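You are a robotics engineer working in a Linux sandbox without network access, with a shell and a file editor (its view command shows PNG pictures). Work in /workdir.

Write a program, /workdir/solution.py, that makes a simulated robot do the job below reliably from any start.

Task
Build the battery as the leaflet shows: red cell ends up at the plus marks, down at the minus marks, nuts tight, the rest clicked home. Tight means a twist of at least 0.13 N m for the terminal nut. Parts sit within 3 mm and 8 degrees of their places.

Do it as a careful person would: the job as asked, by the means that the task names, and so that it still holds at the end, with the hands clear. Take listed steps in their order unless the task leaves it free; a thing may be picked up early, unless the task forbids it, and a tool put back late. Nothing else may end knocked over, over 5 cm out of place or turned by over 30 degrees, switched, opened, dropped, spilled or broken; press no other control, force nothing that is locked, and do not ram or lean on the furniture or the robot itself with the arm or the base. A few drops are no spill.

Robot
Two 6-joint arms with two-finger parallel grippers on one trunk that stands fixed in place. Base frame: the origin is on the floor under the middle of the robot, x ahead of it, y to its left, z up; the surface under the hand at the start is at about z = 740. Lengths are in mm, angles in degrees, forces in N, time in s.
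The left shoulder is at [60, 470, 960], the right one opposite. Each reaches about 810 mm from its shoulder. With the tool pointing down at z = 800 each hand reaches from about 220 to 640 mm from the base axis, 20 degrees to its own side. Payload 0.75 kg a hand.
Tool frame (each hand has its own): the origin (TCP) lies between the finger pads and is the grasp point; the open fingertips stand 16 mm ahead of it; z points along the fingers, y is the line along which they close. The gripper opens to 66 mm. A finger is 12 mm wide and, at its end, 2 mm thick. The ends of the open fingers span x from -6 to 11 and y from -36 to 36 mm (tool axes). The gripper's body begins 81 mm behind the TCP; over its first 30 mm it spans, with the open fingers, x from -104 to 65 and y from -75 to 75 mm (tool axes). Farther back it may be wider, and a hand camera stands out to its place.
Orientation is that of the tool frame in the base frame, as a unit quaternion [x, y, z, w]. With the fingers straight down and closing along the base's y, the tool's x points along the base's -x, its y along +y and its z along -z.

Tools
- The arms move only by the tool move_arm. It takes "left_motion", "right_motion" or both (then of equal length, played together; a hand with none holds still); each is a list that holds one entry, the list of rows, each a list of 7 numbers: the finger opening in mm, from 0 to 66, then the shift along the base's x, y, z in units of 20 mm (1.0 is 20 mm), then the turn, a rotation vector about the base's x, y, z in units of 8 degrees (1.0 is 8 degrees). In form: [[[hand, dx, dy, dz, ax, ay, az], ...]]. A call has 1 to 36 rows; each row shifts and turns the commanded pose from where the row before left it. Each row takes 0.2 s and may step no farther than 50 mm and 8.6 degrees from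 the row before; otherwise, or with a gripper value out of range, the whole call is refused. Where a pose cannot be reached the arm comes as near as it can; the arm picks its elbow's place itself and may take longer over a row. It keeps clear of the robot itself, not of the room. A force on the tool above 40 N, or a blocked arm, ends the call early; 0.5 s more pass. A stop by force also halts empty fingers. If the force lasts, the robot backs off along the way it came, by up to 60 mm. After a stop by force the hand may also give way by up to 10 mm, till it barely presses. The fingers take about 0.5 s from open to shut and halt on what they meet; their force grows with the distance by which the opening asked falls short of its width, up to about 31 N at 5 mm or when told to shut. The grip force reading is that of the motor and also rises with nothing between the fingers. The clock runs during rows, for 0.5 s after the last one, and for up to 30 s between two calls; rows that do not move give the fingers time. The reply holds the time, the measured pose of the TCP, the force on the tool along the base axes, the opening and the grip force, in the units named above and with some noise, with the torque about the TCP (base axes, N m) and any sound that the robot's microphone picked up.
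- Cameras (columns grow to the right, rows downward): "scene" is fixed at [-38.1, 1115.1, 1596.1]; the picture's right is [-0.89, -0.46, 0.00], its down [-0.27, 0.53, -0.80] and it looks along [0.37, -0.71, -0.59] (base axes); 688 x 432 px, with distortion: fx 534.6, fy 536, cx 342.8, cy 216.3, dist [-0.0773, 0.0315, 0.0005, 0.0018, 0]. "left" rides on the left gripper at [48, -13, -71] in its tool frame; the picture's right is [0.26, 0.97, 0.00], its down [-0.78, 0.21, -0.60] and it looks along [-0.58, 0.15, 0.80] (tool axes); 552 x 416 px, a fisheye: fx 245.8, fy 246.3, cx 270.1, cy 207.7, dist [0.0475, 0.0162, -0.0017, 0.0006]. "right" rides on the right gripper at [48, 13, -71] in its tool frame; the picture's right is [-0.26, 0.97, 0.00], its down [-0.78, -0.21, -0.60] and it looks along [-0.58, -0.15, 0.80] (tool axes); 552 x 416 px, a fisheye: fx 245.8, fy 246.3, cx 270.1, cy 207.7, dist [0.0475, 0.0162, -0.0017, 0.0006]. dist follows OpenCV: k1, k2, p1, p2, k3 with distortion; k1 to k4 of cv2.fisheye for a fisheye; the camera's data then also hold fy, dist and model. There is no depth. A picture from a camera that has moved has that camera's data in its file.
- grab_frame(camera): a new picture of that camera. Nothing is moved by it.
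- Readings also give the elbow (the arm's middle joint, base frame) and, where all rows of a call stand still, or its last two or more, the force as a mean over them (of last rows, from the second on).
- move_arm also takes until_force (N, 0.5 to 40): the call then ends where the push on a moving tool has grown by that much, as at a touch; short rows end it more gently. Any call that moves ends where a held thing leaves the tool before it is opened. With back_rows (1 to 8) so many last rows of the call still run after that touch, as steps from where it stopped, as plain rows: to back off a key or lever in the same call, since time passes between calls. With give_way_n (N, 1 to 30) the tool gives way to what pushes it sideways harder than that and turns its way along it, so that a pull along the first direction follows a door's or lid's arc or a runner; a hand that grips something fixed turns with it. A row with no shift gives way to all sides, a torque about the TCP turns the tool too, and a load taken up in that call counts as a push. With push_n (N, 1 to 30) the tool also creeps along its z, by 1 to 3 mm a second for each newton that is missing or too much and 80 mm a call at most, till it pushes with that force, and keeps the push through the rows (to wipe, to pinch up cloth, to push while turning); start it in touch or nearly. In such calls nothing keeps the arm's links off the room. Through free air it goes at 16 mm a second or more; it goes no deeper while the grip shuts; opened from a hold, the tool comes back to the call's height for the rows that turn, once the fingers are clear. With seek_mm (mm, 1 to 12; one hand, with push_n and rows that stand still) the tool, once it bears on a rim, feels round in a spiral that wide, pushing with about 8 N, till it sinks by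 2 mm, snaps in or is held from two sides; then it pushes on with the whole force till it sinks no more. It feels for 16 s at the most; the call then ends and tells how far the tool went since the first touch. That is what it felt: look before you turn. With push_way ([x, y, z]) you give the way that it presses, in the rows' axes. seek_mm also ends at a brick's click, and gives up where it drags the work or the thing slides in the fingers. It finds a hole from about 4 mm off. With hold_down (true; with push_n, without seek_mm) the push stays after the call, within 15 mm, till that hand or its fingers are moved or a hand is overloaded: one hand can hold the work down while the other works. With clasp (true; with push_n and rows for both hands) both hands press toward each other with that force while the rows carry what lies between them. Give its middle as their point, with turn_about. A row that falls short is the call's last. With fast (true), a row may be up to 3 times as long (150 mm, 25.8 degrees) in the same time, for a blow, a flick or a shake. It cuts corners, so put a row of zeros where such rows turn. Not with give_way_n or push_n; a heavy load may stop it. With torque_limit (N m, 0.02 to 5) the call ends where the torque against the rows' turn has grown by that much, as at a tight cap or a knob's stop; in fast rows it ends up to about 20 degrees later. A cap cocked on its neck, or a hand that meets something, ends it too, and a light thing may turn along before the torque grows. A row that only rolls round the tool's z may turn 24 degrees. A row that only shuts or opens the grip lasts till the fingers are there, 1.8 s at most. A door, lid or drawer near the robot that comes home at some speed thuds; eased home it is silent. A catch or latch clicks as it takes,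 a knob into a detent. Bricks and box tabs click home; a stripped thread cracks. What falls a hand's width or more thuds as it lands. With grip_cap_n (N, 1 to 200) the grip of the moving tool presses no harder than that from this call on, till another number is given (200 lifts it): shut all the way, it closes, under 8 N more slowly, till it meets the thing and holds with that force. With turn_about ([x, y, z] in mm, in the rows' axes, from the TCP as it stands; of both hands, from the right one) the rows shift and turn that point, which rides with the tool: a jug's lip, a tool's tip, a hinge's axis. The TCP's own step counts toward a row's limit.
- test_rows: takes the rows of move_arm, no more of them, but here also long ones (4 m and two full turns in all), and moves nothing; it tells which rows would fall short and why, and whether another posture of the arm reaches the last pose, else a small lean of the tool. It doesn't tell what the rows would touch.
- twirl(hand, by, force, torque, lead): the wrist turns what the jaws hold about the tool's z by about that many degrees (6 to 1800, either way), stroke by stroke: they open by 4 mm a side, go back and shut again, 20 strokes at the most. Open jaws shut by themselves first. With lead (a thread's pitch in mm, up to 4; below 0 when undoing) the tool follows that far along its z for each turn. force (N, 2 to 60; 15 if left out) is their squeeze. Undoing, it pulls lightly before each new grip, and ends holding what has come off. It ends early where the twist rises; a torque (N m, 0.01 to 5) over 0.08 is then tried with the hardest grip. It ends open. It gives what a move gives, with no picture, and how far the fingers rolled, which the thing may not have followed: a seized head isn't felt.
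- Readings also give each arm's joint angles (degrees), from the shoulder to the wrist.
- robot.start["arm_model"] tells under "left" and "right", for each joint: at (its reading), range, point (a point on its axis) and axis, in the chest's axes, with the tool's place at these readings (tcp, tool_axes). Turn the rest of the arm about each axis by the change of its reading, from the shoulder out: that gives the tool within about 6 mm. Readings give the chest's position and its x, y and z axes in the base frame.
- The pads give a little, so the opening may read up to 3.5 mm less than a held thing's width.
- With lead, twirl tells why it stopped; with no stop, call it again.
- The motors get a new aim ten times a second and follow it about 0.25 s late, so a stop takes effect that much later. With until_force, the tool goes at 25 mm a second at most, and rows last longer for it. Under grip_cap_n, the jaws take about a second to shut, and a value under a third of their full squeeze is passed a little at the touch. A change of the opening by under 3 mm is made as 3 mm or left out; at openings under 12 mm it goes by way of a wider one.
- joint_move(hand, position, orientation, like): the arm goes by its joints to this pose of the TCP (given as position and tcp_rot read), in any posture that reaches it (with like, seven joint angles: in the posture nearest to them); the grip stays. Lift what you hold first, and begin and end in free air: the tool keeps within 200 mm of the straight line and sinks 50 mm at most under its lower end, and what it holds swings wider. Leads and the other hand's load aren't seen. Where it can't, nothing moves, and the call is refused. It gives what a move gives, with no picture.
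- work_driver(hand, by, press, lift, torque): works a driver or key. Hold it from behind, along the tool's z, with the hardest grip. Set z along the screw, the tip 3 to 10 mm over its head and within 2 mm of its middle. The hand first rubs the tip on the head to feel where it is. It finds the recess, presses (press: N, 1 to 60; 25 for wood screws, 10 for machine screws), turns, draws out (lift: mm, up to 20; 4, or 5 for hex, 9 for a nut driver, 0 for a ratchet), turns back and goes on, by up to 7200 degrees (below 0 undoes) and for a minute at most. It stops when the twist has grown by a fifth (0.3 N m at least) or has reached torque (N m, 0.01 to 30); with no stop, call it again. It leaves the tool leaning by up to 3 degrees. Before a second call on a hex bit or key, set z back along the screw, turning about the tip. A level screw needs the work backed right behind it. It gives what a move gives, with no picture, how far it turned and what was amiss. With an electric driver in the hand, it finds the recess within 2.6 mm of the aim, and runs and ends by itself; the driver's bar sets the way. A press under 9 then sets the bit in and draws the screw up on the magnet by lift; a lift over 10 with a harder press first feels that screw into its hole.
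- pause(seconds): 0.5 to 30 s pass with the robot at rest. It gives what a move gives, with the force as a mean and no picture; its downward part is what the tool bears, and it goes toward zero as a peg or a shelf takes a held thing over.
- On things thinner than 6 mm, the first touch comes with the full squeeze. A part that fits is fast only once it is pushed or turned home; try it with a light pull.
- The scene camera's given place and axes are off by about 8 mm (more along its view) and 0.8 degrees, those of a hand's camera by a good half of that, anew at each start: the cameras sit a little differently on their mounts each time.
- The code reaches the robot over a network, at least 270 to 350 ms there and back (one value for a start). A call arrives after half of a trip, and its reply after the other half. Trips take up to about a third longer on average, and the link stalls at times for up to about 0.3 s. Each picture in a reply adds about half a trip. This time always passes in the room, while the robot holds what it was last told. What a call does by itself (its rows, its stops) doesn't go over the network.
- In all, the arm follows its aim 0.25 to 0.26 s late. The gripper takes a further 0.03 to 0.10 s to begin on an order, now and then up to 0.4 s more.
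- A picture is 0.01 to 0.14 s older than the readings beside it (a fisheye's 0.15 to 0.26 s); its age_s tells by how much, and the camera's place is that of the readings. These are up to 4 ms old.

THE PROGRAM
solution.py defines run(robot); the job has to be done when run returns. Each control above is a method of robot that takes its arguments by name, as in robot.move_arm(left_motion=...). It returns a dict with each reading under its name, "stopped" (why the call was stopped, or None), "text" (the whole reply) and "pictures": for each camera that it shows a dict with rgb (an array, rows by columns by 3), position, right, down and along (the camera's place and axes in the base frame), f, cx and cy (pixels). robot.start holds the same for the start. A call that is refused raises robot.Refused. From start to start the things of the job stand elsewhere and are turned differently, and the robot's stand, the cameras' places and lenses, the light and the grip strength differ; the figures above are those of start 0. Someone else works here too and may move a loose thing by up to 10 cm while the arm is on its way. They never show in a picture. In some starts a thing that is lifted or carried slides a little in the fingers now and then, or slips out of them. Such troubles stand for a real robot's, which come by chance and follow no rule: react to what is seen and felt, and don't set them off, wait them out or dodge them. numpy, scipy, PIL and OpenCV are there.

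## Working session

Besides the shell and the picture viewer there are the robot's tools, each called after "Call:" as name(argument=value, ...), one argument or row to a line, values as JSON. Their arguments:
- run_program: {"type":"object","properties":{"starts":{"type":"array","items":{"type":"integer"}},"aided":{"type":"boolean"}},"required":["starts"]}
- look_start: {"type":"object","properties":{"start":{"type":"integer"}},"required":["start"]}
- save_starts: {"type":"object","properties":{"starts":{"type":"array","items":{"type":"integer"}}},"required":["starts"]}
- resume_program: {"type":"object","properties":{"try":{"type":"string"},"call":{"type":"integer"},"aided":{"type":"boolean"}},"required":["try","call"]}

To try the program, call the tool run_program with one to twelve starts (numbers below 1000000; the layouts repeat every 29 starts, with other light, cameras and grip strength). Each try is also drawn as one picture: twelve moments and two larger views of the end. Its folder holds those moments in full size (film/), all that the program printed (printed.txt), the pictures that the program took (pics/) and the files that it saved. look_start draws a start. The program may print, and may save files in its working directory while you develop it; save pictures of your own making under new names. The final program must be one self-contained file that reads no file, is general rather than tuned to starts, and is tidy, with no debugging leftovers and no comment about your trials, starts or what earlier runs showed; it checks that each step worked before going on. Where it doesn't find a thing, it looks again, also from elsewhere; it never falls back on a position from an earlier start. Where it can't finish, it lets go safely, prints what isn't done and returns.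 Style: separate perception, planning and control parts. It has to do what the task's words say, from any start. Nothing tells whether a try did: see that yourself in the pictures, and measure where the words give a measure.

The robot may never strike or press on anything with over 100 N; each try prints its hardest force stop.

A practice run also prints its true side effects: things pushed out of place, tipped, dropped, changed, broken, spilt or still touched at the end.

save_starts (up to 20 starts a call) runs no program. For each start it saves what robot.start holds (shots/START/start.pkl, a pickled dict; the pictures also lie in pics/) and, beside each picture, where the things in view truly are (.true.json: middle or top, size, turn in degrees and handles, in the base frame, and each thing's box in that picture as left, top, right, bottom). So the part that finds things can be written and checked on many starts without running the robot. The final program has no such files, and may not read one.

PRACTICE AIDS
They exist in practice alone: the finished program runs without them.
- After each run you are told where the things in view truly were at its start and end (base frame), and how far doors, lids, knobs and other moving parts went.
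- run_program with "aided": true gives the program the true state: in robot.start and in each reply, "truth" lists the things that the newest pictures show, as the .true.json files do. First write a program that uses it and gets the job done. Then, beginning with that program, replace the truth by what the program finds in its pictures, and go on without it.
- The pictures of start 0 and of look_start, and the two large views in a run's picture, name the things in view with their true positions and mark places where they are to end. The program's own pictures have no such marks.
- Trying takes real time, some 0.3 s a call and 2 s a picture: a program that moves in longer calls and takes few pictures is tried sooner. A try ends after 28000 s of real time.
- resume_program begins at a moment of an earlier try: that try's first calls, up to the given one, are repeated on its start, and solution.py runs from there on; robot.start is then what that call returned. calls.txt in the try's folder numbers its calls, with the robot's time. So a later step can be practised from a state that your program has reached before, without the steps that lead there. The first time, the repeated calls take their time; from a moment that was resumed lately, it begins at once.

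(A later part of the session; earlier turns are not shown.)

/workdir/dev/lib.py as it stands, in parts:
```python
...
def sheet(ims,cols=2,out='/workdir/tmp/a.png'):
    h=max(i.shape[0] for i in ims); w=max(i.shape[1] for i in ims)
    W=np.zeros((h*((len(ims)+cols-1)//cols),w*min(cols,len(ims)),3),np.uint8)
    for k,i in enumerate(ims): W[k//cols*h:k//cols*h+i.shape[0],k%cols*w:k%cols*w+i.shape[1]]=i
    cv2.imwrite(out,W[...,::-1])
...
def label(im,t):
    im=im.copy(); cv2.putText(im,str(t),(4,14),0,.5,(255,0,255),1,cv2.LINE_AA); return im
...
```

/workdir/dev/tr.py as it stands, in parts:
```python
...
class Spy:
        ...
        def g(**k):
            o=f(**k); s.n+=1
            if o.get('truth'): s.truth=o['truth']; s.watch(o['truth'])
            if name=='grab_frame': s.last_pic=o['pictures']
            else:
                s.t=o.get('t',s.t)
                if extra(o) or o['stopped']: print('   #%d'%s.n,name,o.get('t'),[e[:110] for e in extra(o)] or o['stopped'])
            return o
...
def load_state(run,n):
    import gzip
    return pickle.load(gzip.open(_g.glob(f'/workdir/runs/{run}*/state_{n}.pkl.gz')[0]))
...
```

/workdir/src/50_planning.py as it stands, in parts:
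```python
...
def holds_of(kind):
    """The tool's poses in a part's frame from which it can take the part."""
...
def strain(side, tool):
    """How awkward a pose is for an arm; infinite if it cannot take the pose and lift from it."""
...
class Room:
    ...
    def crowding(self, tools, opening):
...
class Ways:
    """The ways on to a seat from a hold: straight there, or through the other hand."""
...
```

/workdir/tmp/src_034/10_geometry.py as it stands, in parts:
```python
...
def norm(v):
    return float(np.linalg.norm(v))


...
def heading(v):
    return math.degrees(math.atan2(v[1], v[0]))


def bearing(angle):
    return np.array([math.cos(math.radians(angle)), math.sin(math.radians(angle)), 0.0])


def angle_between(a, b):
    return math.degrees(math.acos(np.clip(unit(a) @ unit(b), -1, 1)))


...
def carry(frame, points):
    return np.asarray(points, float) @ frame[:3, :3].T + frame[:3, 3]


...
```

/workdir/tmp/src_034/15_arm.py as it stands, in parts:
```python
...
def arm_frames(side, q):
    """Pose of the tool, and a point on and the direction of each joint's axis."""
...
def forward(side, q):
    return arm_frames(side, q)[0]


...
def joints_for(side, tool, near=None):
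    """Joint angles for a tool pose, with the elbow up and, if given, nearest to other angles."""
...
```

View /workdir/runs/036_start11/film.png

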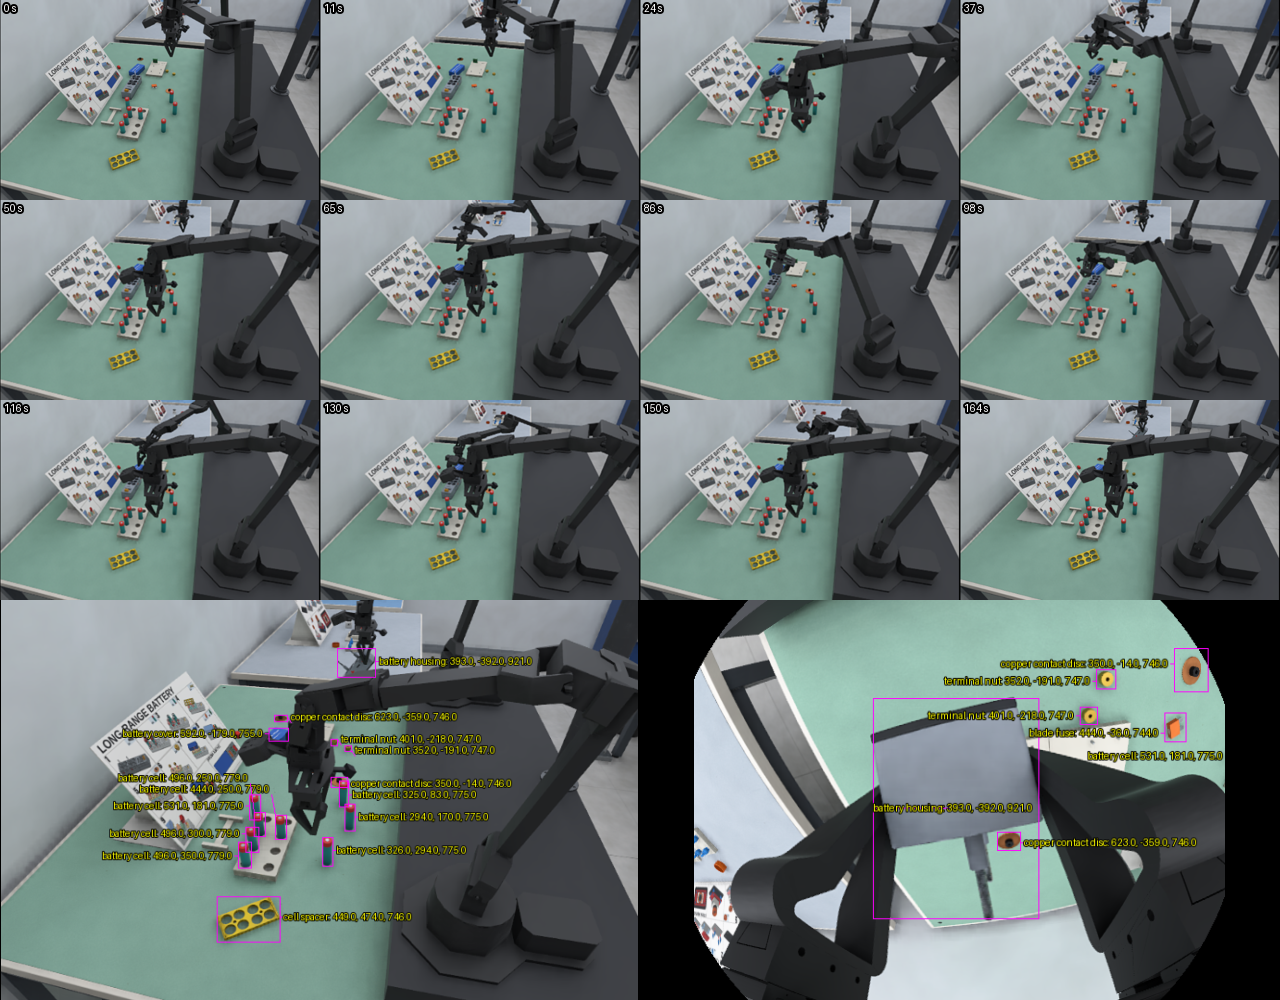

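```bash
cd /workdir && grep -h "held housing" runs/036_*/log.txt | cut -c1-170 | awk 'NR%1==0' | head -24; echo; echo ---0; awk '/checkpoint .* cover/{p=1} p' runs/036_start0/log.txt | head -42 | cut -c1-200
```

```text
  #67 held housing s26 sup 1.00 216 [363.4 227.3 896.1] err [2.4 2.3 1.1] tilt 1/1 yaw -0.8 [-0.3 -0.3 -1.2 -0.5 -0.2 0.0]
  #70 held housing s27 sup 0.96 209 [279.3 29.9 809.0] err [3.3 0.9 3.0] tilt 1/1 yaw -0.3 [0.1 -0.0 0.0 0.0 -0.0 0.0]
  #144 held housing s54 sup 0.98 241 [567.4 128.9 891.2] err [3.4 -3.1 -0.8] tilt 1/1 yaw 0.2 [1.1 0.2 -1.6 0.1 0.3 -0.0]
  #147 held housing s55 sup 0.96 241 [303.6 -33.3 807.5] err [2.6 -1.3 -0.5] tilt 2/2 yaw 0.2 [-1.5 0.1 -2.7 0.2 2.7 -0.1]
  #126 held housing s48 sup 0.98 198 [486.5 157.2 896.9] err [2.5 -2.8 -0.1] tilt 1/0 yaw -0.5 [0.3 -0.0 -0.0 0.1 -0.2 0.1]
  #130 held housing s49 sup 0.96 195 [318.9 -9.2 808.4] err [2.9 -3.2 1.4] tilt 0/0 yaw -0.9 [-0.0 -0.1 -0.0 -0.0 0.0 0.0]
  #66 held housing s26 sup 1.00 28 [561.9 0.2 855.1] err [0.9 -7.8 1.1] tilt 44/44 yaw -1.1 [-32.3 -0.1 -43.3 0.1 43.6 -0.2]
  #71 held housing s27 sup 0.93 26 [347.5 -117.9 934.1] err [-0.5 -6.9 5.1] tilt 32/32 yaw -0.7 [0.1 -0.0 0.3 -0.1 -0.3 0.0]
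  #73 held housing s28 sup 0.88 28 [350.4 -111.6 936.6] err [-0.6 -7.6 5.6] tilt 31/32 yaw -0.6 [0.1 -0.0 0.4 -0.0 -0.3 -0.0]
  #74 held housing s29 sup 0.88 28 [350.4 -111.6 936.7] err [-0.6 -7.6 5.7] tilt 31/32 yaw -0.6 [0.0 -0.0 0.1 -0.0 -0.0 -0.0]
  #75 held housing s30 sup 0.84 27 [350.5 -111.6 936.8] err [-0.5 -7.6 5.8] tilt 31/32 yaw -0.6 [0.1 -0.0 0.2 0.0 -0.1 0.0]
  #76 held housing s31 sup 0.84 27 [350.5 -111.5 936.9] err [-0.5 -7.5 5.9] tilt 31/32 yaw -0.6 [0.0 0.0 0.1 0.0 -0.1 0.0]
  #77 held housing s32 sup 0.84 27 [350.5 -111.6 936.8] err [-0.5 -7.6 5.8] tilt 31/32 yaw -0.6 [-0.0 0.0 -0.2 -0.0 0.1 0.0]
  #69 held housing s26 sup 0.93 180 [581.2 -92.7 890.1] err [1.2 0.3 0.1] tilt 0/1 yaw -1.3 [-0.6 -0.0 0.0 -0.1 1.1 -0.2]
  #72 held housing s27 sup 0.94 183 [280.9 -37.4 810.8] err [-0.1 -0.4 -1.2] tilt 1/1 yaw -0.5 [0.4 -0.1 0.0 -0.1 -0.1 0.1]
  #86 held housing s31 sup 0.91 162 [497.9 -41.6 895.0] err [-0.1 -5.6 0.0] tilt 1/1 yaw -1.0 [-0.2 -0.1 0.2 -0.3 0.7 -0.0]
  #89 held housing s32 sup 0.93 165 [324.4 -9.8 812.4] err [-0.6 -3.8 -1.6] tilt 2/1 yaw -1.0 [0.3 -0.2 0.0 -0.2 -0.1 0.1]
  #90 held housing s31 sup 0.86 162 [590.2 80.6 877.0] err [6.2 0.6 0.0] tilt 11/10 yaw 0.2 [-3.5 0.3 -10.1 0.3 8.7 -0.1]
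  #93 held housing s32 sup 0.86 162 [312.3 -21.7 810.9] err [7.3 -0.7 -0.1] tilt 1/1 yaw -0.3 [0.0 0.0 -0.2 0.0 0.1 0.0]
  #65 held housing s26 sup 0.90 209 [347.3 7.6 893.7] err [3.3 0.6 -2.3] tilt 2/1 yaw 0.9 [-0.4 -0.1 0.1 0.1 0.3 -0.3]
  #68 held housing s27 sup 0.91 210 [312.5 -22.1 811.5] err [4.5 -0.1 0.5] tilt 1/1 yaw 0.9 [0.0 0.0 -0.1 0.0 0.0 -0.0]
  #69 held housing s26 sup 0.56 76 [566.7 68.7 895.9] err [5.7 -6.3 -2.1] tilt 1/1 yaw -0.6 [-0.2 0.2 -0.4 -0.0 0.2 -0.4]
  #72 held housing s27 sup 0.38 52 [284.1 -28.5 809.7] err [6.1 -3.5 -1.3] tilt 1/1 yaw -1.2 [0.3 -0.1 -0.0 -0.3 -0.1 -0.2]
  #83 held housing s31 sup 0.94 235 [466.0 5.5 889.2] err [-6.0 2.5 0.2] tilt 2/1 yaw 0.6 [-0.2 0.1 0.3 0.4 0.3 -0.0]

---0
== checkpoint 944 cover t=1917 real 1988
  #947 look fuse s235 sup 0.93 97 [448.4 -225.5 744.3]  
  #949 again fuse s236 sup 0.88 94 [447.9 -224.6 743.4]  
  #949 pick 11.2 right 43 [-0.0 0.0 -1.0]
  #951 hover fuse s237 sup 0.93 95 [448.5 -225.1 745.8]  
  #954 grip 28.2 29 [0.5 0.0 -0.4 0.0 0.2 -0.2]
  #956 held fuse s238 sup 0.91 67 [449.6 -227.7 857.1]  [0.5 0.2 -1.1 0.2 0.3 0.0]
  #956 ways inf inf 10.0
  #956 aside 9.9 [-1.0 -0.0 -0.0 383.5 -0.0 1.0 0.0 0.1 0.0 0.0 -1.0 757.5 0.0 0.0 0.0 1.0]
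  #959 held fuse s239 sup 0.88 65 [391.4 1.3 768.0]  [0.3 -0.0 -0.2 -0.1 -0.2 -0.0]
  #965 look fuse s240 sup 0.93 97 [390.1 -0.8 743.6]  
  #968 again fuse s241 sup 0.92 98 [390.2 0.1 743.5]  
  #968 pick 12.9 left 43 [-0.0 -0.0 -1.0]
  #971 hover fuse s242 sup 0.93 95 [389.0 0.0 744.4]  
  #976 grip 28.2 29 [2.2 -0.4 -0.5 -0.1 0.3 0.2]
  #978 held fuse s243 sup 0.96 70 [388.6 2.9 856.9]  [0.3 -0.1 -0.2 -0.1 -0.1 0.1]
  #978 ways inf inf 10.0
  #978 aside 4.4 [-0.8 -0.6 -0.0 384.4 -0.6 0.8 -0.0 205.2 0.0 0.0 -1.0 757.3 0.0 0.0 0.0 1.0]
  #981 held fuse s244 sup 0.99 74 [390.1 209.3 765.1]  [-0.4 -0.0 0.4 0.1 -0.4 -0.1]
  #987 look fuse s245 sup 1.00 106 [388.9 211.9 741.8]  
  #989 again fuse s246 sup 1.00 107 [389.2 212.0 742.8]  
  #989 pick 11.9 left 43 [0.0 0.0 -1.0]
  #991 hover fuse s247 sup 0.93 95 [388.3 210.9 743.3]  
  #996 grip 28.2 29 [-0.0 0.7 -0.1 -0.2 0.1 0.3]
  #998 held fuse s248 sup 0.96 74 [387.7 213.8 860.9]  [0.1 -0.1 -0.5 -0.1 -0.5 -0.3]
  #998 ways inf inf 10.0
  #998 aside 4.8 [-0.8 -0.6 0.0 385.7 -0.6 0.8 0.0 206.4 -0.0 -0.0 -1.0 756.6 0.0 0.0 0.0 1.0]
  #1000 held fuse s249 sup 0.96 75 [390.3 209.4 766.2]  [0.1 -0.1 -0.1 -0.1 -0.4 -0.3]
  #1006 look fuse s250 sup 0.99 105 [390.5 210.9 740.8]  
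  #1008 again fuse s251 sup 1.00 107 [391.0 210.2 742.4]  
  #1008 pick 12.1 left 43 [-0.0 -0.0 -1.0]
  #1010 hover fuse s252 sup 0.93 95 [390.0 209.2 743.4]  
  #1013 grip 28.2 29 [-0.0 0.2 -0.5 -0.0 -0.0 -0.0]
  #1015 held fuse s253 sup 0.94 72 [387.9 208.6 859.0]  [0.6 -0.1 -0.2 0.0 -0.6 -0.3]
  #1015 ways inf inf 10.0
  #1015 aside 4.4 [-0.8 -0.6 0.0 385.9 -0.6 0.8 0.0 206.6 -0.0 -0.0 -1.0 757.5 0.0 0.0 0.0 1.0]
  #1017 held fuse s254 sup 0.99 76 [389.0 209.3 764.8]  [0.0 -0.0 0.0 -0.1 -0.4 -0.3]
  #1023 look fuse s255 sup 1.00 106 [391.7 210.8 741.9]  
  #1025 again fuse s256 sup 1.00 107 [392.4 210.2 742.8]  
  #1025 pick 11.8 left 43 [-0.0 0.0 -1.0]
  #1027 hover fuse s257 sup 0.93 95 [391.4 209.4 743.4]  
  #1030 grip 28.2 29 [-0.4 -0.3 -0.1 -0.1 -0.1 0.1]
```

```bash
cd /workdir && for s in 8 3; do echo ---$s; awk '/checkpoint .* cover/{p=1} p' runs/036_start$s/log.txt | head -24 | cut -c1-200; done
```

```text
---8
== checkpoint 902 cover t=1905 real 2019
  #904 look fuse s244 sup 0.99 105 [572.8 -450.9 748.2]  
  #906 again fuse s245 sup 0.95 102 [574.1 -450.0 747.5]  
  #906 pick 10.1 right 43 [0.0 0.0 -1.0]
  #908 hover fuse s246 sup 0.99 106 [573.3 -452.1 748.9]  
  #913 grip 27.9 29 [0.2 0.0 -0.6 -0.1 -0.3 0.2]
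  #915 held fuse s247 sup 0.85 72 [573.1 -452.3 859.4]  [-0.3 -0.1 0.5 0.1 3.3 0.5]
  #915 ways inf inf 10.0
  #915 aside 4.2 [-0.5 -0.9 0.0 485.2 -0.9 0.5 0.1 -460.4 -0.1 -0.0 -1.0 757.7 0.0 0.0 0.0 1.0]
  #917 held fuse s248 sup 0.84 73 [479.1 -470.8 765.7]  [-0.6 0.1 -0.8 0.1 -1.2 -0.1]
Once more: something lies under the fuse.
!! #919 Trouble something lies under the fuse | complete:215 fit:227 bring:208 set_aside:180 put_down:228
  #921 held fuse s249 sup 0.88 76 [483.2 -471.1 861.2]  [0.5 -0.1 -0.0 -0.2 -1.8 0.3]
  #921 ways inf inf 10.0
  #921 aside 4.5 [-0.5 -0.9 0.0 485.9 -0.9 0.5 0.0 -459.2 -0.0 -0.0 -1.0 756.7 0.0 0.0 0.0 1.0]
  #923 held fuse s250 sup 0.81 70 [482.3 -470.6 767.4]  [-0.1 -0.1 0.1 -0.1 0.6 0.2]
Once more: something lies under the fuse.
!! #925 Trouble something lies under the fuse | complete:215 fit:227 bring:208 set_aside:180 put_down:228
  #927 held fuse s251 sup 0.87 74 [479.9 -470.9 859.2]  [0.2 0.0 -0.1 -0.0 -0.8 -0.0]
  #927 ways inf inf 10.0
  #927 aside 4.5 [-0.5 -0.9 0.0 485.9 -0.9 0.5 -0.0 -459.1 -0.0 -0.0 -1.0 756.7 0.0 0.0 0.0 1.0]
  #929 held fuse s252 sup 0.85 73 [482.1 -469.3 767.5]  [-0.1 -0.1 0.1 -0.1 0.7 0.1]
Once more: something lies under the fuse.
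!! #931 Trouble something lies under the fuse | complete:215 fit:227 bring:208 set_aside:180 put_down:228
---3
== checkpoint 953 cover t=1930 real 2122
  #956 look fuse s227 sup 0.87 93 [450.0 -449.8 744.4]  
  #958 again fuse s228 sup 0.89 95 [450.8 -449.6 744.0]  
  #958 pick 7.2 right 43 [-0.6 -0.1 -0.8]
  #960 hover fuse s229 sup 0.81 86 [449.9 -450.1 745.8]  
Once more: something is in the way at the fuse.
!! #963 Trouble something is in the way at the fuse | complete:215 fit:227 bring:196 fetch:186 pick:165 take:183
  #966 look fuse s230 sup 0.93 99 [451.2 -450.1 743.0]  
  #968 again fuse s231 sup 0.91 96 [451.1 -448.8 743.5]  
  #968 pick 10.6 right 43 [-0.6 -0.1 -0.8]
  #970 hover fuse s232 sup 0.81 86 [449.8 -450.4 745.5]  
  #973 grip 28.2 29 [0.7 1.4 -1.3 -0.1 0.2 -0.5]
  #975 held fuse s233 sup 0.96 82 [450.2 -449.5 861.7]  [-0.7 -0.1 0.2 -0.1 -0.7 -0.1]
  #977 held fuse s234 sup 0.98 83 [344.9 -102.6 872.5]  [-0.3 0.3 0.2 0.2 -0.0 0.1]
  #977 housing right 0.75 162 [1.3 0.8 2.1 0.4 -0.1 0.1] H [319.5 -14.6 -41.5] off [-0.5 -0.4 0.3 -1.2 1.7 -0.8]
  #979 held fuse s235 sup 0.81 71 [349.4 -40.9 810.9]  [-0.4 0.1 0.2 -0.2 -0.2 0.1]
  #979 aim housing s235 sup 0.74 105 [319.8 -14.4 787.1] err [0.8 -3.4 1.1] tilt 0/0 yaw -0.7 [-0.9 0.3 -0.4 -0.1 0.2 -0.2]
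  #979 place [2.0 0.1 21.4]
  #983 held fuse s236 sup 0.82 73 [346.5 -41.4 801.6]  [-1.0 0.2 0.2 0.2 2.0 0.1]
  #983 aim housing s236 sup 0.67 72 [320.1 -14.8 786.8] err [1.1 -3.8 0.8] tilt 0/0 yaw -0.7 [0.7 -0.2 -0.3 -0.1 -0.3 -0.0]
  #983 place [0.3 -2.4 12.3]
  #985 held fuse s237 sup 0.85 76 [347.7 -39.2 807.2]  [0.4 -0.0 -0.1 -0.4 -1.1 -0.0]
  #985 aim housing s237 sup 0.71 94 [320.0 -14.7 787.2] err [1.0 -3.7 1.2] tilt 0/0 yaw -0.8 [-0.3 -0.0 0.4 -0.0 0.2 -0.1]
  #985 place [-0.9 0.4 17.7]
```

```bash
cd /workdir/dev && cat > t1.py <<'EOF'
from tr import *
job=load_state('036_start0',944); H=job.scene.housing; print(H[:3,3],heading(H[:3,0]))
room=job.hands.room()
w=Ways(FUSE_SEAT,H,room)
for side in SIDES:
    print(side,[round(e.cost,1) for e in w.ends[side][:8]])
    for hold in holds_of(FUSE):
        for f in w.frames:
            t=f@hold.tool; lean=angle_between(t[:3,2],-EZ)
            if 30<lean<60:
                print('  ',round(lean),t[:3,2],t[:3,0],'strain %.1f'%strain(side,t),'crowd %.1f'%room.crowding([t],35)[0], joints_for(side,t).round(0))
EOF
python t1.py
```

```text
[283.93  33.97 740.  ] 78.63482369890137
left [np.float64(1.4), np.float64(1.7), np.float64(2.1), np.float64(2.8), np.float64(2.8), np.float64(3.7), np.float64(3.9), np.float64(4.3)]
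   60 [ 0.17  0.85 -0.5 ] [-0.1  -0.49 -0.87] strain inf crowd inf [ -71.   84.   11.   38.  135. -136.]
   60 [-0.17 -0.85 -0.5 ] [ 0.1   0.49 -0.87] strain 1.4 crowd 0.0 [ -39.   34.  121. -101.   51.  150.]
   45 [ 0.14  0.69 -0.71] [-0.14 -0.69 -0.71] strain 2.7 crowd inf [ -70.   63.   44.   23.  111. -147.]
   45 [-0.14 -0.69 -0.71] [ 0.14  0.69 -0.71] strain 0.9 crowd 0.0 [-44.  28. 118. -82.  37. 127.]
   45 [-0.14 -0.69 -0.71] [-0.14 -0.69  0.71] strain 0.7 crowd 0.0 [-43.  28. 118. -83.  37. -51.]
   45 [ 0.14  0.69 -0.71] [0.14 0.69 0.71] strain 2.4 crowd inf [-70.  66.  41.  24. 112.  33.]
   60 [-0.17 -0.85 -0.5 ] [-0.1  -0.49  0.87] strain 0.9 crowd 0.0 [ -39.   35.  121. -101.   52.  -28.]
   60 [ 0.17  0.85 -0.5 ] [0.1  0.49 0.87] strain inf crowd inf [-72.  84.  11.  37. 134.  44.]
   50 [ 0.15  0.75 -0.64] [-0.13 -0.63 -0.77] strain inf crowd inf [ -70.   69.   35.   27.  119. -145.]
   50 [-0.15 -0.75 -0.64] [ 0.13  0.63 -0.77] strain 1.1 crowd 0.0 [-42.  29. 119. -90.  41. 137.]
   40 [ 0.13  0.63 -0.77] [-0.15 -0.75 -0.64] strain 2.1 crowd inf [ -69.   59.   51.   21.  104. -149.]
   40 [-0.13 -0.63 -0.77] [ 0.15  0.75 -0.64] strain 0.7 crowd 0.0 [-46.  27. 116. -71.  34. 116.]
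   40 [-0.13 -0.63 -0.77] [-0.15 -0.75  0.64] strain 0.5 crowd 0.0 [-45.  27. 116. -73.  34. -62.]
   40 [ 0.13  0.63 -0.77] [0.15 0.75 0.64] strain 1.9 crowd inf [-69.  60.  48.  21. 105.  31.]
   50 [-0.15 -0.75 -0.64] [-0.13 -0.63  0.77] strain 0.8 crowd 0.0 [-42.  30. 119. -91.  41. -42.]
   50 [ 0.15  0.75 -0.64] [0.13 0.63 0.77] strain inf crowd inf [-71.  72.  31.  27. 120.  35.]
right [np.float64(4.5), inf, inf, inf, inf, inf, inf, inf]
   60 [ 0.17  0.85 -0.5 ] [-0.1  -0.49 -0.87] strain 2.6 crowd inf [  62.   40.  105.  147.   28. -159.]
   60 [-0.17 -0.85 -0.5 ] [ 0.1   0.49 -0.87] strain inf crowd 0.0 [ 70.  83.  11. -14. 145. 164.]
   45 [ 0.14  0.69 -0.71] [-0.14 -0.69 -0.71] strain inf crowd inf [ 63.  38.  97.  82.  11. -93.]
   45 [-0.14 -0.69 -0.71] [ 0.14  0.69 -0.71] strain inf crowd 0.0 [ 69.  79.  11.  -9. 133. 167.]
   45 [-0.14 -0.69 -0.71] [-0.14 -0.69  0.71] strain inf crowd 0.0 [ 69.  80.  11.  -9. 133. -13.]
   45 [ 0.14  0.69 -0.71] [0.14 0.69 0.71] strain inf crowd inf [63. 38. 98. 89. 11. 79.]
   60 [-0.17 -0.85 -0.5 ] [-0.1  -0.49  0.87] strain inf crowd 0.0 [ 70.  83.  11. -13. 144. -15.]
   60 [ 0.17  0.85 -0.5 ] [0.1  0.49 0.87] strain 2.0 crowd inf [ 61.  40. 106. 148.  29.  20.]
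   50 [ 0.15  0.75 -0.64] [-0.13 -0.63 -0.77] strain 3.3 crowd inf [  62.   38.  100.  119.   14. -130.]
   50 [-0.15 -0.75 -0.64] [ 0.13  0.63 -0.77] strain inf crowd 0.0 [ 69.  80.  11. -10. 137. 166.]
   40 [ 0.13  0.63 -0.77] [-0.15 -0.75 -0.64] strain 1.8 crowd inf [ 63.  38.  93.  45.  14. -56.]
   40 [-0.13 -0.63 -0.77] [ 0.15  0.75 -0.64] strain inf crowd 0.0 [ 69.  78.  11.  -8. 129. 168.]
   40 [-0.13 -0.63 -0.77] [-0.15 -0.75  0.64] strain inf crowd 0.0 [ 69.  79.  11.  -8. 129. -12.]
   40 [ 0.13  0.63 -0.77] [0.15 0.75 0.64] strain 2.2 crowd inf [ 63.  38.  95.  49.  13. 119.]
   50 [-0.15 -0.75 -0.64] [-0.13 -0.63  0.77] strain inf crowd 0.0 [ 69.  81.  11. -10. 137. -14.]
   50 [ 0.15  0.75 -0.64] [0.13 0.63 0.77] strain 3.0 crowd inf [ 62.  38. 101. 123.  15.  45.]
```

```bash
cd /workdir && echo ---1; awk '/checkpoint .* cover/{p=1} p' runs/036_start1/log.txt | head -95 | cut -c1-170 | grep -v "aim housing"
```

```text
---1
== checkpoint 878 cover t=1886 real 2031
  #881 look fuse s223 sup 0.89 94 [402.0 -248.3 743.0]  
  #883 again fuse s224 sup 0.96 103 [403.2 -246.2 743.5]  
  #883 pick 7.6 right 43 [0.5 -0.6 -0.6]
  #885 hover fuse s225 sup 0.84 66 [402.9 -247.5 744.6]  
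  #890 grip 28.0 29 [-1.4 1.4 -1.3 0.1 0.1 0.1]
  #892 held fuse s226 sup 0.95 41 [403.7 -245.6 862.7]  [-1.1 0.0 0.2 -0.0 -0.8 -0.0]
  #894 held fuse s227 sup 0.81 35 [314.9 -61.9 875.6]  [0.0 0.0 0.4 0.0 -0.1 0.0]
  #894 housing right 0.98 173 [-0.1 1.9 2.4 1.4 -0.0 -0.5] H [301.4 -25.8 -69.4] off [-0.2 0.1 -0.5 0.0 0.3 1.6]
  #896 held fuse s228 sup 0.84 37 [314.3 -56.7 808.2]  [6.8 0.0 -4.5 0.0 -14.2 0.3]
  #896 place [-8.7 1.2 19.0]
Once more: the fuse has swung in the fingers.
!! #896 Trouble the fuse has swung in the fingers | complete:215 fit:230 insert:115 aim:78 measure:72
  #898 held fuse s229 sup 0.68 27 [312.4 -56.6 871.6]  [-0.3 -0.1 0.3 0.1 -0.0 -0.1]
  #900 held fuse s230 sup 0.93 37 [373.7 -59.8 878.7]  [-0.1 0.0 1.1 -0.1 0.0 -0.0]
  #900 housing right 0.71 147 [0.8 -0.9 1.3 -0.1 -0.6 0.1] H [301.1 -26.2 -69.4] off [-0.2 0.0 -0.4 0.0 0.2 1.6]
  #902 held fuse s231 sup 0.88 36 [316.0 -65.4 816.6]  [-5.0 0.2 4.2 0.0 13.7 -0.6]
  #902 place [8.9 -0.3 27.5]
Once more: the fuse has swung in the fingers.
!! #902 Trouble the fuse has swung in the fingers | complete:215 fit:230 insert:115 aim:78 measure:72
  #904 held fuse s232 sup 0.90 38 [314.9 -65.9 871.6]  [-0.1 -0.0 0.1 -0.0 0.8 0.3]
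  #906 held fuse s233 sup 0.76 32 [314.5 -61.7 875.3]  [0.1 -0.1 0.3 0.1 -0.3 0.3]
  #906 housing right 0.98 176 [0.0 1.9 1.8 1.4 0.0 -0.4] H [301.1 -26.5 -69.5] off [-0.2 0.0 -0.3 -0.0 0.2 1.7]
  #908 held fuse s234 sup 0.77 33 [314.9 -62.2 812.4]  [0.0 0.0 -0.0 -0.0 -0.2 0.1]
  #908 place [0.3 0.4 23.0]
  #909 lower 16.0 [-0.1 1.6 15.7] F [-2.7 -2.1 2.6]
  #910 lower 8.7 [-0.6 1.8 10.9] F [-3.5 -6.5 5.4]
  #911 lower 3.9 [-1.6 2.2 10.8] F [-1.0 -5.0 11.2]
  #912 held fuse s235 sup 0.64 27 [316.2 -60.0 800.3]  [-0.3 -0.0 0.1 0.1 0.3 -0.3]
  #912 place [-0.9 1.8 10.5]
  #914 held fuse s236 sup 0.76 32 [314.1 -60.6 806.1]  [0.0 0.0 -0.3 -0.1 0.4 0.0]
  #914 place [-0.4 -0.3 16.4]
  #915 lower 9.4 [-0.8 1.7 11.7] F [0.4 0.0 1.9]
  #916 lower 4.7 [-1.2 1.4 9.8] F [-0.3 -1.9 6.6]
  #917 lower 6.8 [-0.8 0.5 8.8] F [-0.7 -0.8 5.1]
  #918 lower 5.8 [-0.5 0.1 5.6] F [-2.4 0.9 5.9]
  #919 lower -1.4 [-1.1 0.7 4.2] F [-6.7 -8.8 10.6]
  #920 lower 1.2 [-1.2 0.7 4.1] F [-0.7 -2.8 9.2]
  #921 lower 1.1 [-1.1 0.8 3.7] F [-0.4 -0.6 12.0]
  #922 push 9 [-0.9 0.5 3.7] [-1.0 -1.7 12.2]
  #923 push 15 [-0.8 0.7 2.8] [-1.9 -1.1 15.3]
   #924 move_arm 1969.9 ['heard: snap']
  #924 push 20 [-0.6 0.6 -1.3] [0.8 0.5 17.8]
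  #928 housing right 0.91 159 [-0.5 1.9 1.2 1.1 -0.1 -0.1] H [301.6 -26.0 -69.4] off [-0.2 -0.0 -0.3 -0.0 0.2 1.8]
  #928 seated fuse s237 sup 0.74 25 [315.1 -60.7 788.6]  [-0.2 0.3 -1.0 -1.0 -0.6 -0.4]
== checkpoint 928 fuse t=1975 real 2139
  #930 look board s238 sup 0.86 73 [553.0 -259.5 761.8] err [3.0 -2.5 -0.2] tilt 0/0 yaw -0.3 
  #932 again board s239 sup 0.86 62 [552.9 -257.9 760.9] err [2.9 -0.9 -1.1] tilt 1/0 yaw -0.6 
  #932 pick 1.1 right 21.8 [-0.0 -0.0 -1.0]
  #934 hover board s240 sup 0.99 71 [555.0 -258.7 763.1] err [5.0 -1.7 1.1] tilt 1/0 yaw -0.4 
  #937 grip 6.7 7.8 [0.4 -0.0 1.1 0.2 0.1 0.1]
  #939 held board s241 sup 1.00 50 [553.4 -258.7 874.8] err [3.4 -1.7 -0.2] tilt 1/1 yaw -0.4 [0.1 1.5 -1.1 -0.9 -0.5 0.1]
  #941 held board s242 sup 1.00 50 [322.4 -80.0 879.3] err [3.4 0.0 -1.7] tilt 0/1 yaw -0.7 [-0.0 -0.0 -0.2 0.1 -0.0 -0.0]
  #941 housing right 0.86 243 [1.4 1.3 0.6 1.4 -0.7 -0.4] H [301.8 -26.6 -69.6] off [-0.3 -0.1 -0.2 0.0 0.1 1.7]
  #943 held board s243 sup 1.00 50 [320.4 -81.5 819.5] err [3.4 -1.5 -1.5] tilt 1/2 yaw -0.8 [-0.2 0.7 0.4 0.6 0.3 0.0]
  #943 place [-0.3 -0.7 31.3]
  #944 lower 24.3 [0.6 -2.5 21.5] F [0.0 0.1 1.9]
  #945 lower 14.5 [0.4 -2.7 15.8] F [-3.4 -4.5 7.1]
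  #946 lower 8.8 [0.1 -0.9 15.1] F [-1.5 -2.0 12.1]
  #947 lower 12.1 [0.4 0.6 14.0] F [3.0 3.0 12.5]
  #948 lower 11.0 [0.6 0.7 13.8] F [1.1 -0.5 14.3]
  #949 push 9 [0.6 0.7 13.8] [1.5 1.5 13.8]
  #950 push 15 [0.3 1.9 12.7] [2.9 2.9 16.7]
  #951 push 20 [0.5 3.3 11.2] [3.3 3.1 18.2]
  #952 push 25 [0.6 4.7 8.9] [5.4 6.3 19.5]
  #953 push 30 [1.1 7.4 4.1] [8.5 9.8 18.4]
  #957 housing right 0.83 210 [0.9 1.4 0.4 2.3 -0.5 -0.6] H [301.9 -27.4 -70.1] off [-0.3 -0.1 -0.1 0.1 0.1 1.7]
  #957 seated board s244 sup 0.30 21 [321.2 -82.3 791.5] err [-1.8 -2.3 -1.5] tilt 2/41 yaw -2.7 [-0.0 0.2 3.7 -0.9 -0.2 -0.4]
  #959 housing right 0.79 155 [-1.8 1.1 0.3 1.3 0.2 0.3] H [301.6 -26.8 -69.8] off [-0.3 -0.1 -0.1 0.1 0.1 1.7]
  #959 seated board s245 sup 0.25 18 [321.2 -81.1 788.8] err [-1.8 -1.1 -4.2] tilt 2/41 yaw -1.8 [0.0 -0.1 1.7 0.6 0.2 0.1]
  #961 housing right 0.81 180 [2.1 0.7 0.7 0.6 -0.5 0.3] H [301.8 -27.3 -69.7] off [-0.3 -0.1 -0.1 0.1 0.1 1.7]
  #961 seated board s246 sup 0.22 16 [322.1 -83.3 789.5] err [-0.9 -3.3 -3.5] tilt 2/41 yaw -1.5 [0.0 -0.2 1.3 1.4 0.0 0.0]
Once more: the board is not in its seat.
!! #961 Trouble the board is not in its seat | complete:219
  #989 housing right 0.78 239 [1.3 -1.4 0.2 0.4 -0.6 -0.3] H [301.6 -27.5 -69.7] off [-0.3 -0.1 -0.1 0.1 0.1 1.6]
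  #991 housing right 0.65 216 [0.8 -0.3 0.7 -0.1 -0.5 0.4] H [301.5 -27.7 -69.7] off [-0.3 -0.1 -0.1 0.1 0.1 1.6]
Once more: no board was found.
!! #991 Trouble no board was found | complete:215 fit:227 bring:196 fetch:190
  #1019 housing right 0.79 241 [1.2 -1.0 0.2 0.4 -0.6 -0.3] H [301.5 -27.8 -69.7] off [-0.3 -0.1 -0.1 0.1 0.1 1.6]
  #1021 housing right 0.66 218 [0.3 0.4 0.6 0.1 -0.4 0.4] H [301.5 -27.7 -69.6] off [-0.3 -0.1 -0.1 0.1 0.1 1.6]
Once more: no board was found.
!! #1021 Trouble no board was found | complete:215 fit:227 bring:196 fetch:190
  #1049 housing right 0.79 246 [0.9 -0.8 -0.1 0.4 -0.6 -0.3] H [301.4 -27.7 -69.6] off [-0.3 -0.1 -0.2 0.1 0.1 1.6]
  #1051 housing right 0.67 206 [0.3 -1.3 0.7 -1.0 -0.5 0.7] H [301.4 -27.7 -69.6] off [-0.3 -0.1 -0.2 0.1 0.1 1.6]
Once more: no board was found.
!! #1051 Trouble no board was found | complete:215 fit:227 bring:196 fetch:190
  #1079 housing right 0.78 239 [0.8 -0.5 -0.3 0.4 -0.6 -0.3] H [301.4 -27.7 -69.6] off [-0.3 -0.1 -0.2 0.1 0.1 1.6]
  #1081 housing right 0.65 201 [0.9 -0.9 0.6 -0.9 -0.6 0.8] H [301.4 -27.7 -69.5] off [-0.3 -0.1 -0.2 0.1 0.1 1.7]
Once more: no board was found.
```

```bash
cd /workdir/dev && cat > fm.py <<'EOF'
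from tr import *
import glob
def feats(side,q):
    tool,points,axes=arm_frames(side,q)
    def tq(j,p): return np.cross(p-points[j],-EZ)@axes[j]/1000
    elbow,wrist=points[2],points[3]; hand=wrist+tool[:3,2]*100; off=wrist+tool[:3,0]*100
    return np.array([[tq(j,elbow) if j<2 else 0, tq(j,wrist) if j<3 else 0, tq(j,hand)-tq(j,wrist), tq(j,off)-tq(j,wrist)] for j in range(6)])
D=[]
for d in sorted(glob.glob('/workdir/runs/036*/moves.pkl')):
    r=int(d.split('start')[1].split('/')[0])
    for m in pickle.load(open(d,'rb')):
        if m['free'] and m['done'] and not np.abs(m['strain']).max()>0 and m['load']!='housing':
            P=np.vstack([m['before'],m['path']]) if len(m['path'])<6 else m['path']
            D.append(dict(r=r,side=m['side'],q=m['after'],lead=m['cmd']-m['after'],move=m['after']-P[max(0,len(P)-5)],tot=m['after']-m['before'],last=P[-1]-P[-2],f=feats(m['side'],m['after']),err=m['after']-m['path'][-1],n=len(m['path']),bias=m['bias']))
pickle.dump(D,open('/workdir/tmp/moves.pkl','wb')); print(len(D))
ims=[]
for j in range(6):
    S=[d for d in D if abs(d['move'][j])>0.8 and d['move'][j]*d['last'][j]>0]
    X=np.array([np.r_[1,d['f'][j]] for d in S]); s=np.array([np.sign(d['move'][j]) for d in S]); y=np.array([d['lead'][j] for d in S])
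    w=np.linalg.lstsq(np.c_[X,s],y,rcond=1e-6)[0]; g=X[:,1:]@w[1:5]
    A=np.c_[X,s,s*np.abs(g)]; w2=np.linalg.lstsq(A,y,rcond=1e-6)[0]; res=y-A@w2
    print(j,len(S),w2,'rms %.3f'%res.std(),'now %.3f'%np.std([d['err'][j] for d in S]))
    R=np.array([d['r']*2+(d['side']=='left') for d in S]); out=[]; rs=[]
    for r in np.unique(R):
        k=R==r
        if k.sum()>40:
            B=np.c_[np.ones(k.sum()),g[k],s[k]*(A[k,5:]@w2[5:])*s[k]]; u=np.linalg.lstsq(B,y[k],rcond=1e-6)[0]; out.append(u); rs.append((y[k]-B@u).std())
    out=np.array(out); print('    per arm: const %.2f±%.2f grav %.2f±%.2f fric %.2f±%.2f'%tuple(np.c_[out.mean(0),out.std(0)].ravel()),'rms %.3f'%np.mean(rs))
    im=np.full((300,420,3),255,np.uint8)
    for gi,yi,si in zip(g,y,s): cv2.circle(im,(int(210+(gi-g.mean())*150),int(150-(yi-y.mean())*90)),1,(220,0,0) if si>0 else (0,0,220),-1)
    ims.append(label(im,j))
sheet(ims,3)
EOF
python fm.py
```

```text
4582
0 1387 [-0.    0.    0.    0.    0.    0.23  0.  ] rms 0.209 now 0.161
    per arm: const -0.01±0.13 grav 0.00±0.00 fric 0.99±0.16 rms 0.155
1 2431 [-0.15 -1.45 -1.41 -0.89 -0.05  0.35  0.47] rms 0.293 now 0.324
    per arm: const -0.46±0.13 grav 0.80±0.17 fric 1.01±0.04 rms 0.229
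2 2584 [-1.04 -0.    1.24  1.48 -0.2   0.43 -0.4 ] rms 0.532 now 0.413
    per arm: const -0.24±0.78 grav -1.25±2.88 fric 1.01±0.27 rms 0.379
3 586 [-0.04 -0.   -0.   -4.06 -0.89 -0.05  0.34] rms 0.308 now 0.341
    per arm: const -0.09±0.02 grav 0.85±0.80 fric 0.70±2.53 rms 0.192
4 2385 [ 0.09  0.   -0.   -2.63 -0.1  -0.09  0.42] rms 0.432 now 0.380
    per arm: const 0.07±0.25 grav 0.66±1.19 fric 0.77±0.77 rms 0.323
5 1716 [ 0.04 -0.    0.    0.   -0.36  0.17 -1.1 ] rms 0.428 now 0.327
    per arm: const 0.01±0.22 grav 1.15±5.29 fric 1.06±0.31 rms 0.315
```

View /workdir/tmp/a.png

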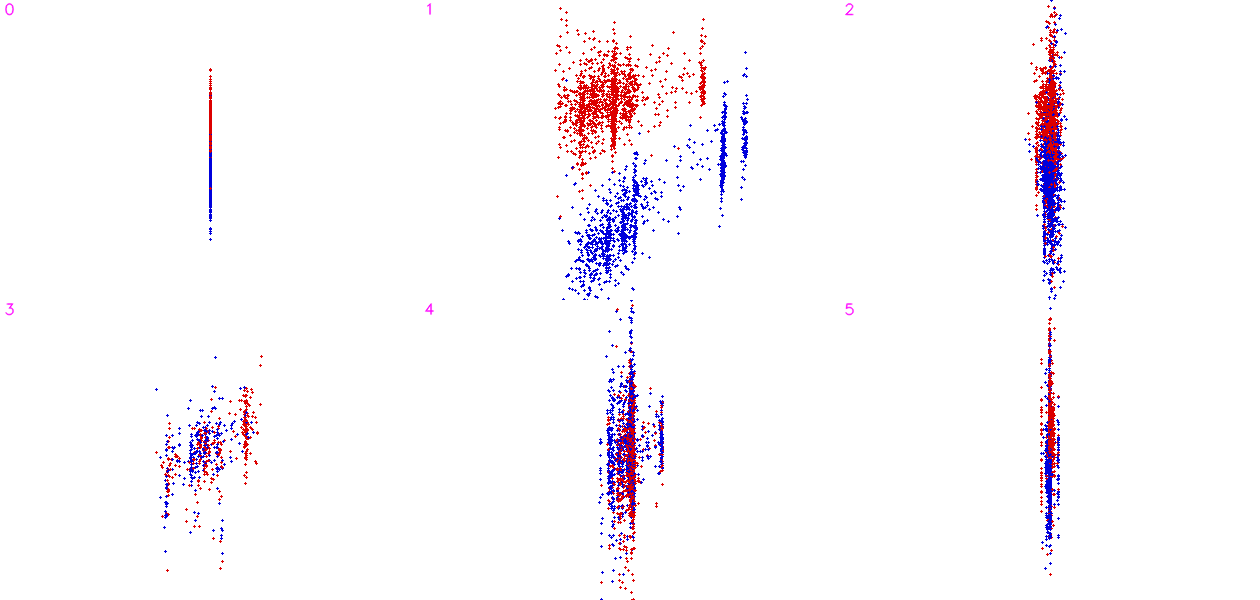

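```bash
cd /workdir/dev && cat > fm2.py <<'EOF'
from tr import *
import glob
ims=[]
for run,side in (('036_start4','left'),('036_start10','left'),('036_start5','right')):
    M=[m for m in pickle.load(open(f'/workdir/runs/{run}/moves.pkl','rb')) if m['side']==side and m['free'] and m['done']]
    for j in (0,2,4,5):
        n=np.array([m['n'] for m in M],float); y=np.array([(m['cmd']-m['after'])[j] for m in M]); s=np.array([np.sign((m['after']-m['before'])[j]) for m in M])
        im=np.full((300,420,3),255,np.uint8)
        for k in (-2,-1,0,1,2): cv2.line(im,(0,150-70*k),(420,150-70*k),(200,200,200))
        for a,b,c in zip(n,y,s): cv2.circle(im,(int(a/1150*420),int(150-b*70)),2,(220,0,0) if c>0 else (0,0,220),-1)
        ims.append(label(im,'%s %s j%d'%(run,side,j)))
sheet(ims,4)
EOF
python fm2.py && echo done
```

```text
done
```

View /workdir/tmp/a.png

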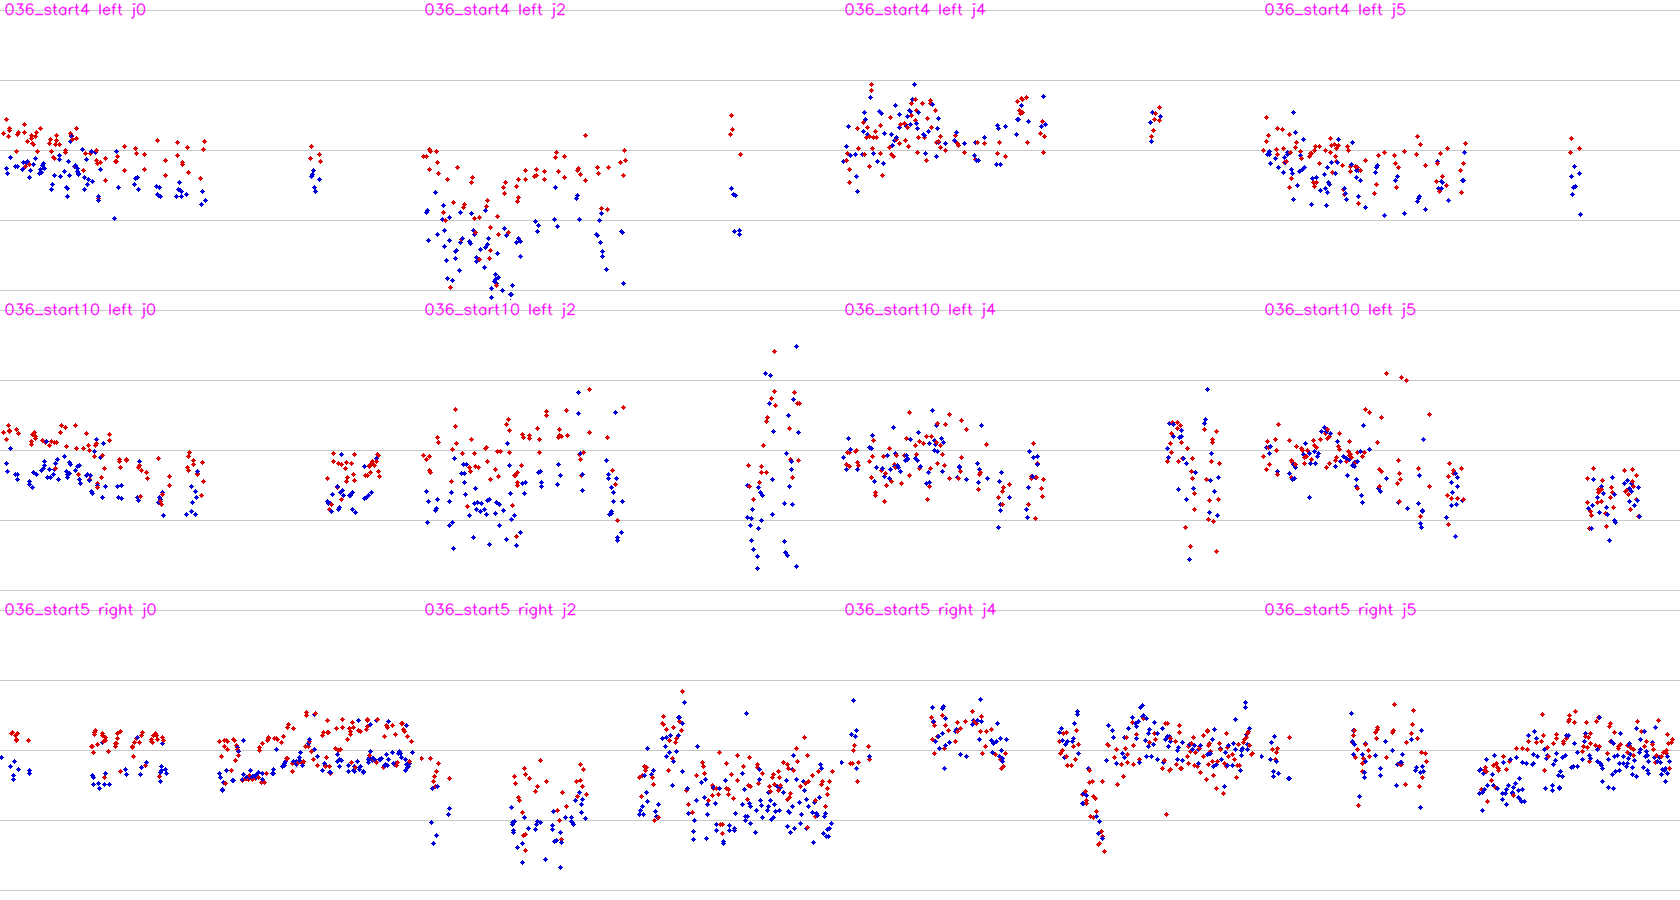

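```bash
cd /workdir/dev && cat > fm3.py <<'EOF'
from tr import *
import glob
R=collections.defaultdict(list)
for d in sorted(glob.glob('/workdir/runs/036*/moves.pkl')):
    last={}
    for m in pickle.load(open(d,'rb')):
        s=m['side']; A=forward(s,m['before']); B=forward(s,m['path'][-1]); C=forward(s,m['after'])
        L=norm(gap(A,B)[0]); rad=bearing(m['after'][0]); tan=np.cross(EZ,rad); e=carry(C,TIP)-carry(B,TIP); e=np.array([e@rad,e@tan,e[2]])
        if m['done'] and L<35 and norm(gap(A,B)[1])<5 and not np.abs(m['strain']).max()>0 and B[2,3]<900:
            dz=(B-A)[2,3]
            key=('free' if m['free'] else 'cont', 'tiny' if L<4 else 'down' if dz<-3 else 'up' if dz>3 else 'side', last.get(s))
            if m['free'] or e[2]<3: R[key].append(np.r_[e,(m['after']-m['path'][-1])])
        last[s]='longfree' if m['free'] and L>=35 else 'free' if m['free'] else 'cont'
for k,v in sorted(R.items(),key=str):
    v=np.array(v)
    if len(v)>15: print(k,len(v),'mean',v[:,:3].mean(0),'sd',v[:,:3].std(0),'| joints mean',v[:,3:].mean(0),'sd',v[:,3:].std(0))
EOF
python fm3.py
```

```text
('cont', 'down', 'cont') 590 mean [0.1  0.08 0.04] sd [0.95 0.6  1.6 ] | joints mean [ 0.01  0.02 -0.04 -0.    0.04  0.03] sd [0.08 0.22 0.31 0.14 0.3  0.18]
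('cont', 'down', 'free') 370 mean [-0.26  0.07 -0.2 ] sd [1.26 0.7  1.64] | joints mean [ 0.01  0.01  0.01 -0.02  0.05  0.  ] sd [0.08 0.21 0.31 0.18 0.29 0.23]
('cont', 'down', 'longfree') 69 mean [ 0.18 -0.27  0.26] sd [1.24 0.85 1.2 ] | joints mean [-0.01 -0.03 -0.01 -0.04  0.04 -0.  ] sd [0.11 0.21 0.28 0.19 0.33 0.22]
('cont', 'tiny', 'cont') 215 mean [-0.07  0.03 -0.16] sd [0.48 0.17 0.8 ] | joints mean [ 0.    0.02  0.   -0.01  0.    0.02] sd [0.03 0.09 0.14 0.11 0.17 0.14]
('free', 'down', 'free') 98 mean [-0.02  0.14 -0.19] sd [1.34 0.99 2.1 ] | joints mean [ 0.02 -0.04  0.11  0.01 -0.14 -0.03] sd [0.1  0.27 0.31 0.16 0.32 0.26]
('free', 'down', 'longfree') 246 mean [ 0.02  0.08 -0.34] sd [1.46 0.99 1.74] | joints mean [ 0.01  0.    0.09  0.   -0.14 -0.02] sd [0.11 0.24 0.36 0.19 0.29 0.24]
('free', 'side', 'free') 22 mean [-0.05 -0.43  0.04] sd [1.73 1.17 2.38] | joints mean [-0.03 -0.1   0.19 -0.05 -0.18 -0.  ] sd [0.13 0.25 0.46 0.17 0.36 0.19]
('free', 'tiny', 'cont') 52 mean [-0.56  0.32 -1.3 ] sd [1.09 1.28 1.97] | joints mean [ 0.02  0.09  0.1   0.03 -0.04 -0.  ] sd [0.12 0.25 0.27 0.16 0.27 0.17]
('free', 'tiny', 'free') 1023 mean [-0.12 -0.08 -0.1 ] sd [1.3  0.77 1.72] | joints mean [-0.01  0.01  0.02  0.    0.   -0.05] sd [0.08 0.19 0.25 0.16 0.27 0.2 ]
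('free', 'up', 'cont') 76 mean [-0.45  0.2  -1.  ] sd [1.71 0.83 2.43] | joints mean [ 0.02  0.16 -0.07  0.01  0.13 -0.03] sd [0.08 0.21 0.29 0.17 0.29 0.25]
('free', 'up', 'free') 86 mean [-0.98 -0.09 -1.21] sd [1.73 0.99 2.46] | joints mean [-0.01  0.06  0.12 -0.02  0.05 -0.04] sd [0.1  0.27 0.5  0.15 0.33 0.19]
('free', 'up', 'longfree') 80 mean [-0.17 -0.01  0.26] sd [1.56 0.64 3.09] | joints mean [-0.    0.02 -0.11 -0.    0.15 -0.03] sd [0.04 0.2  0.58 0.27 0.36 0.25]
```

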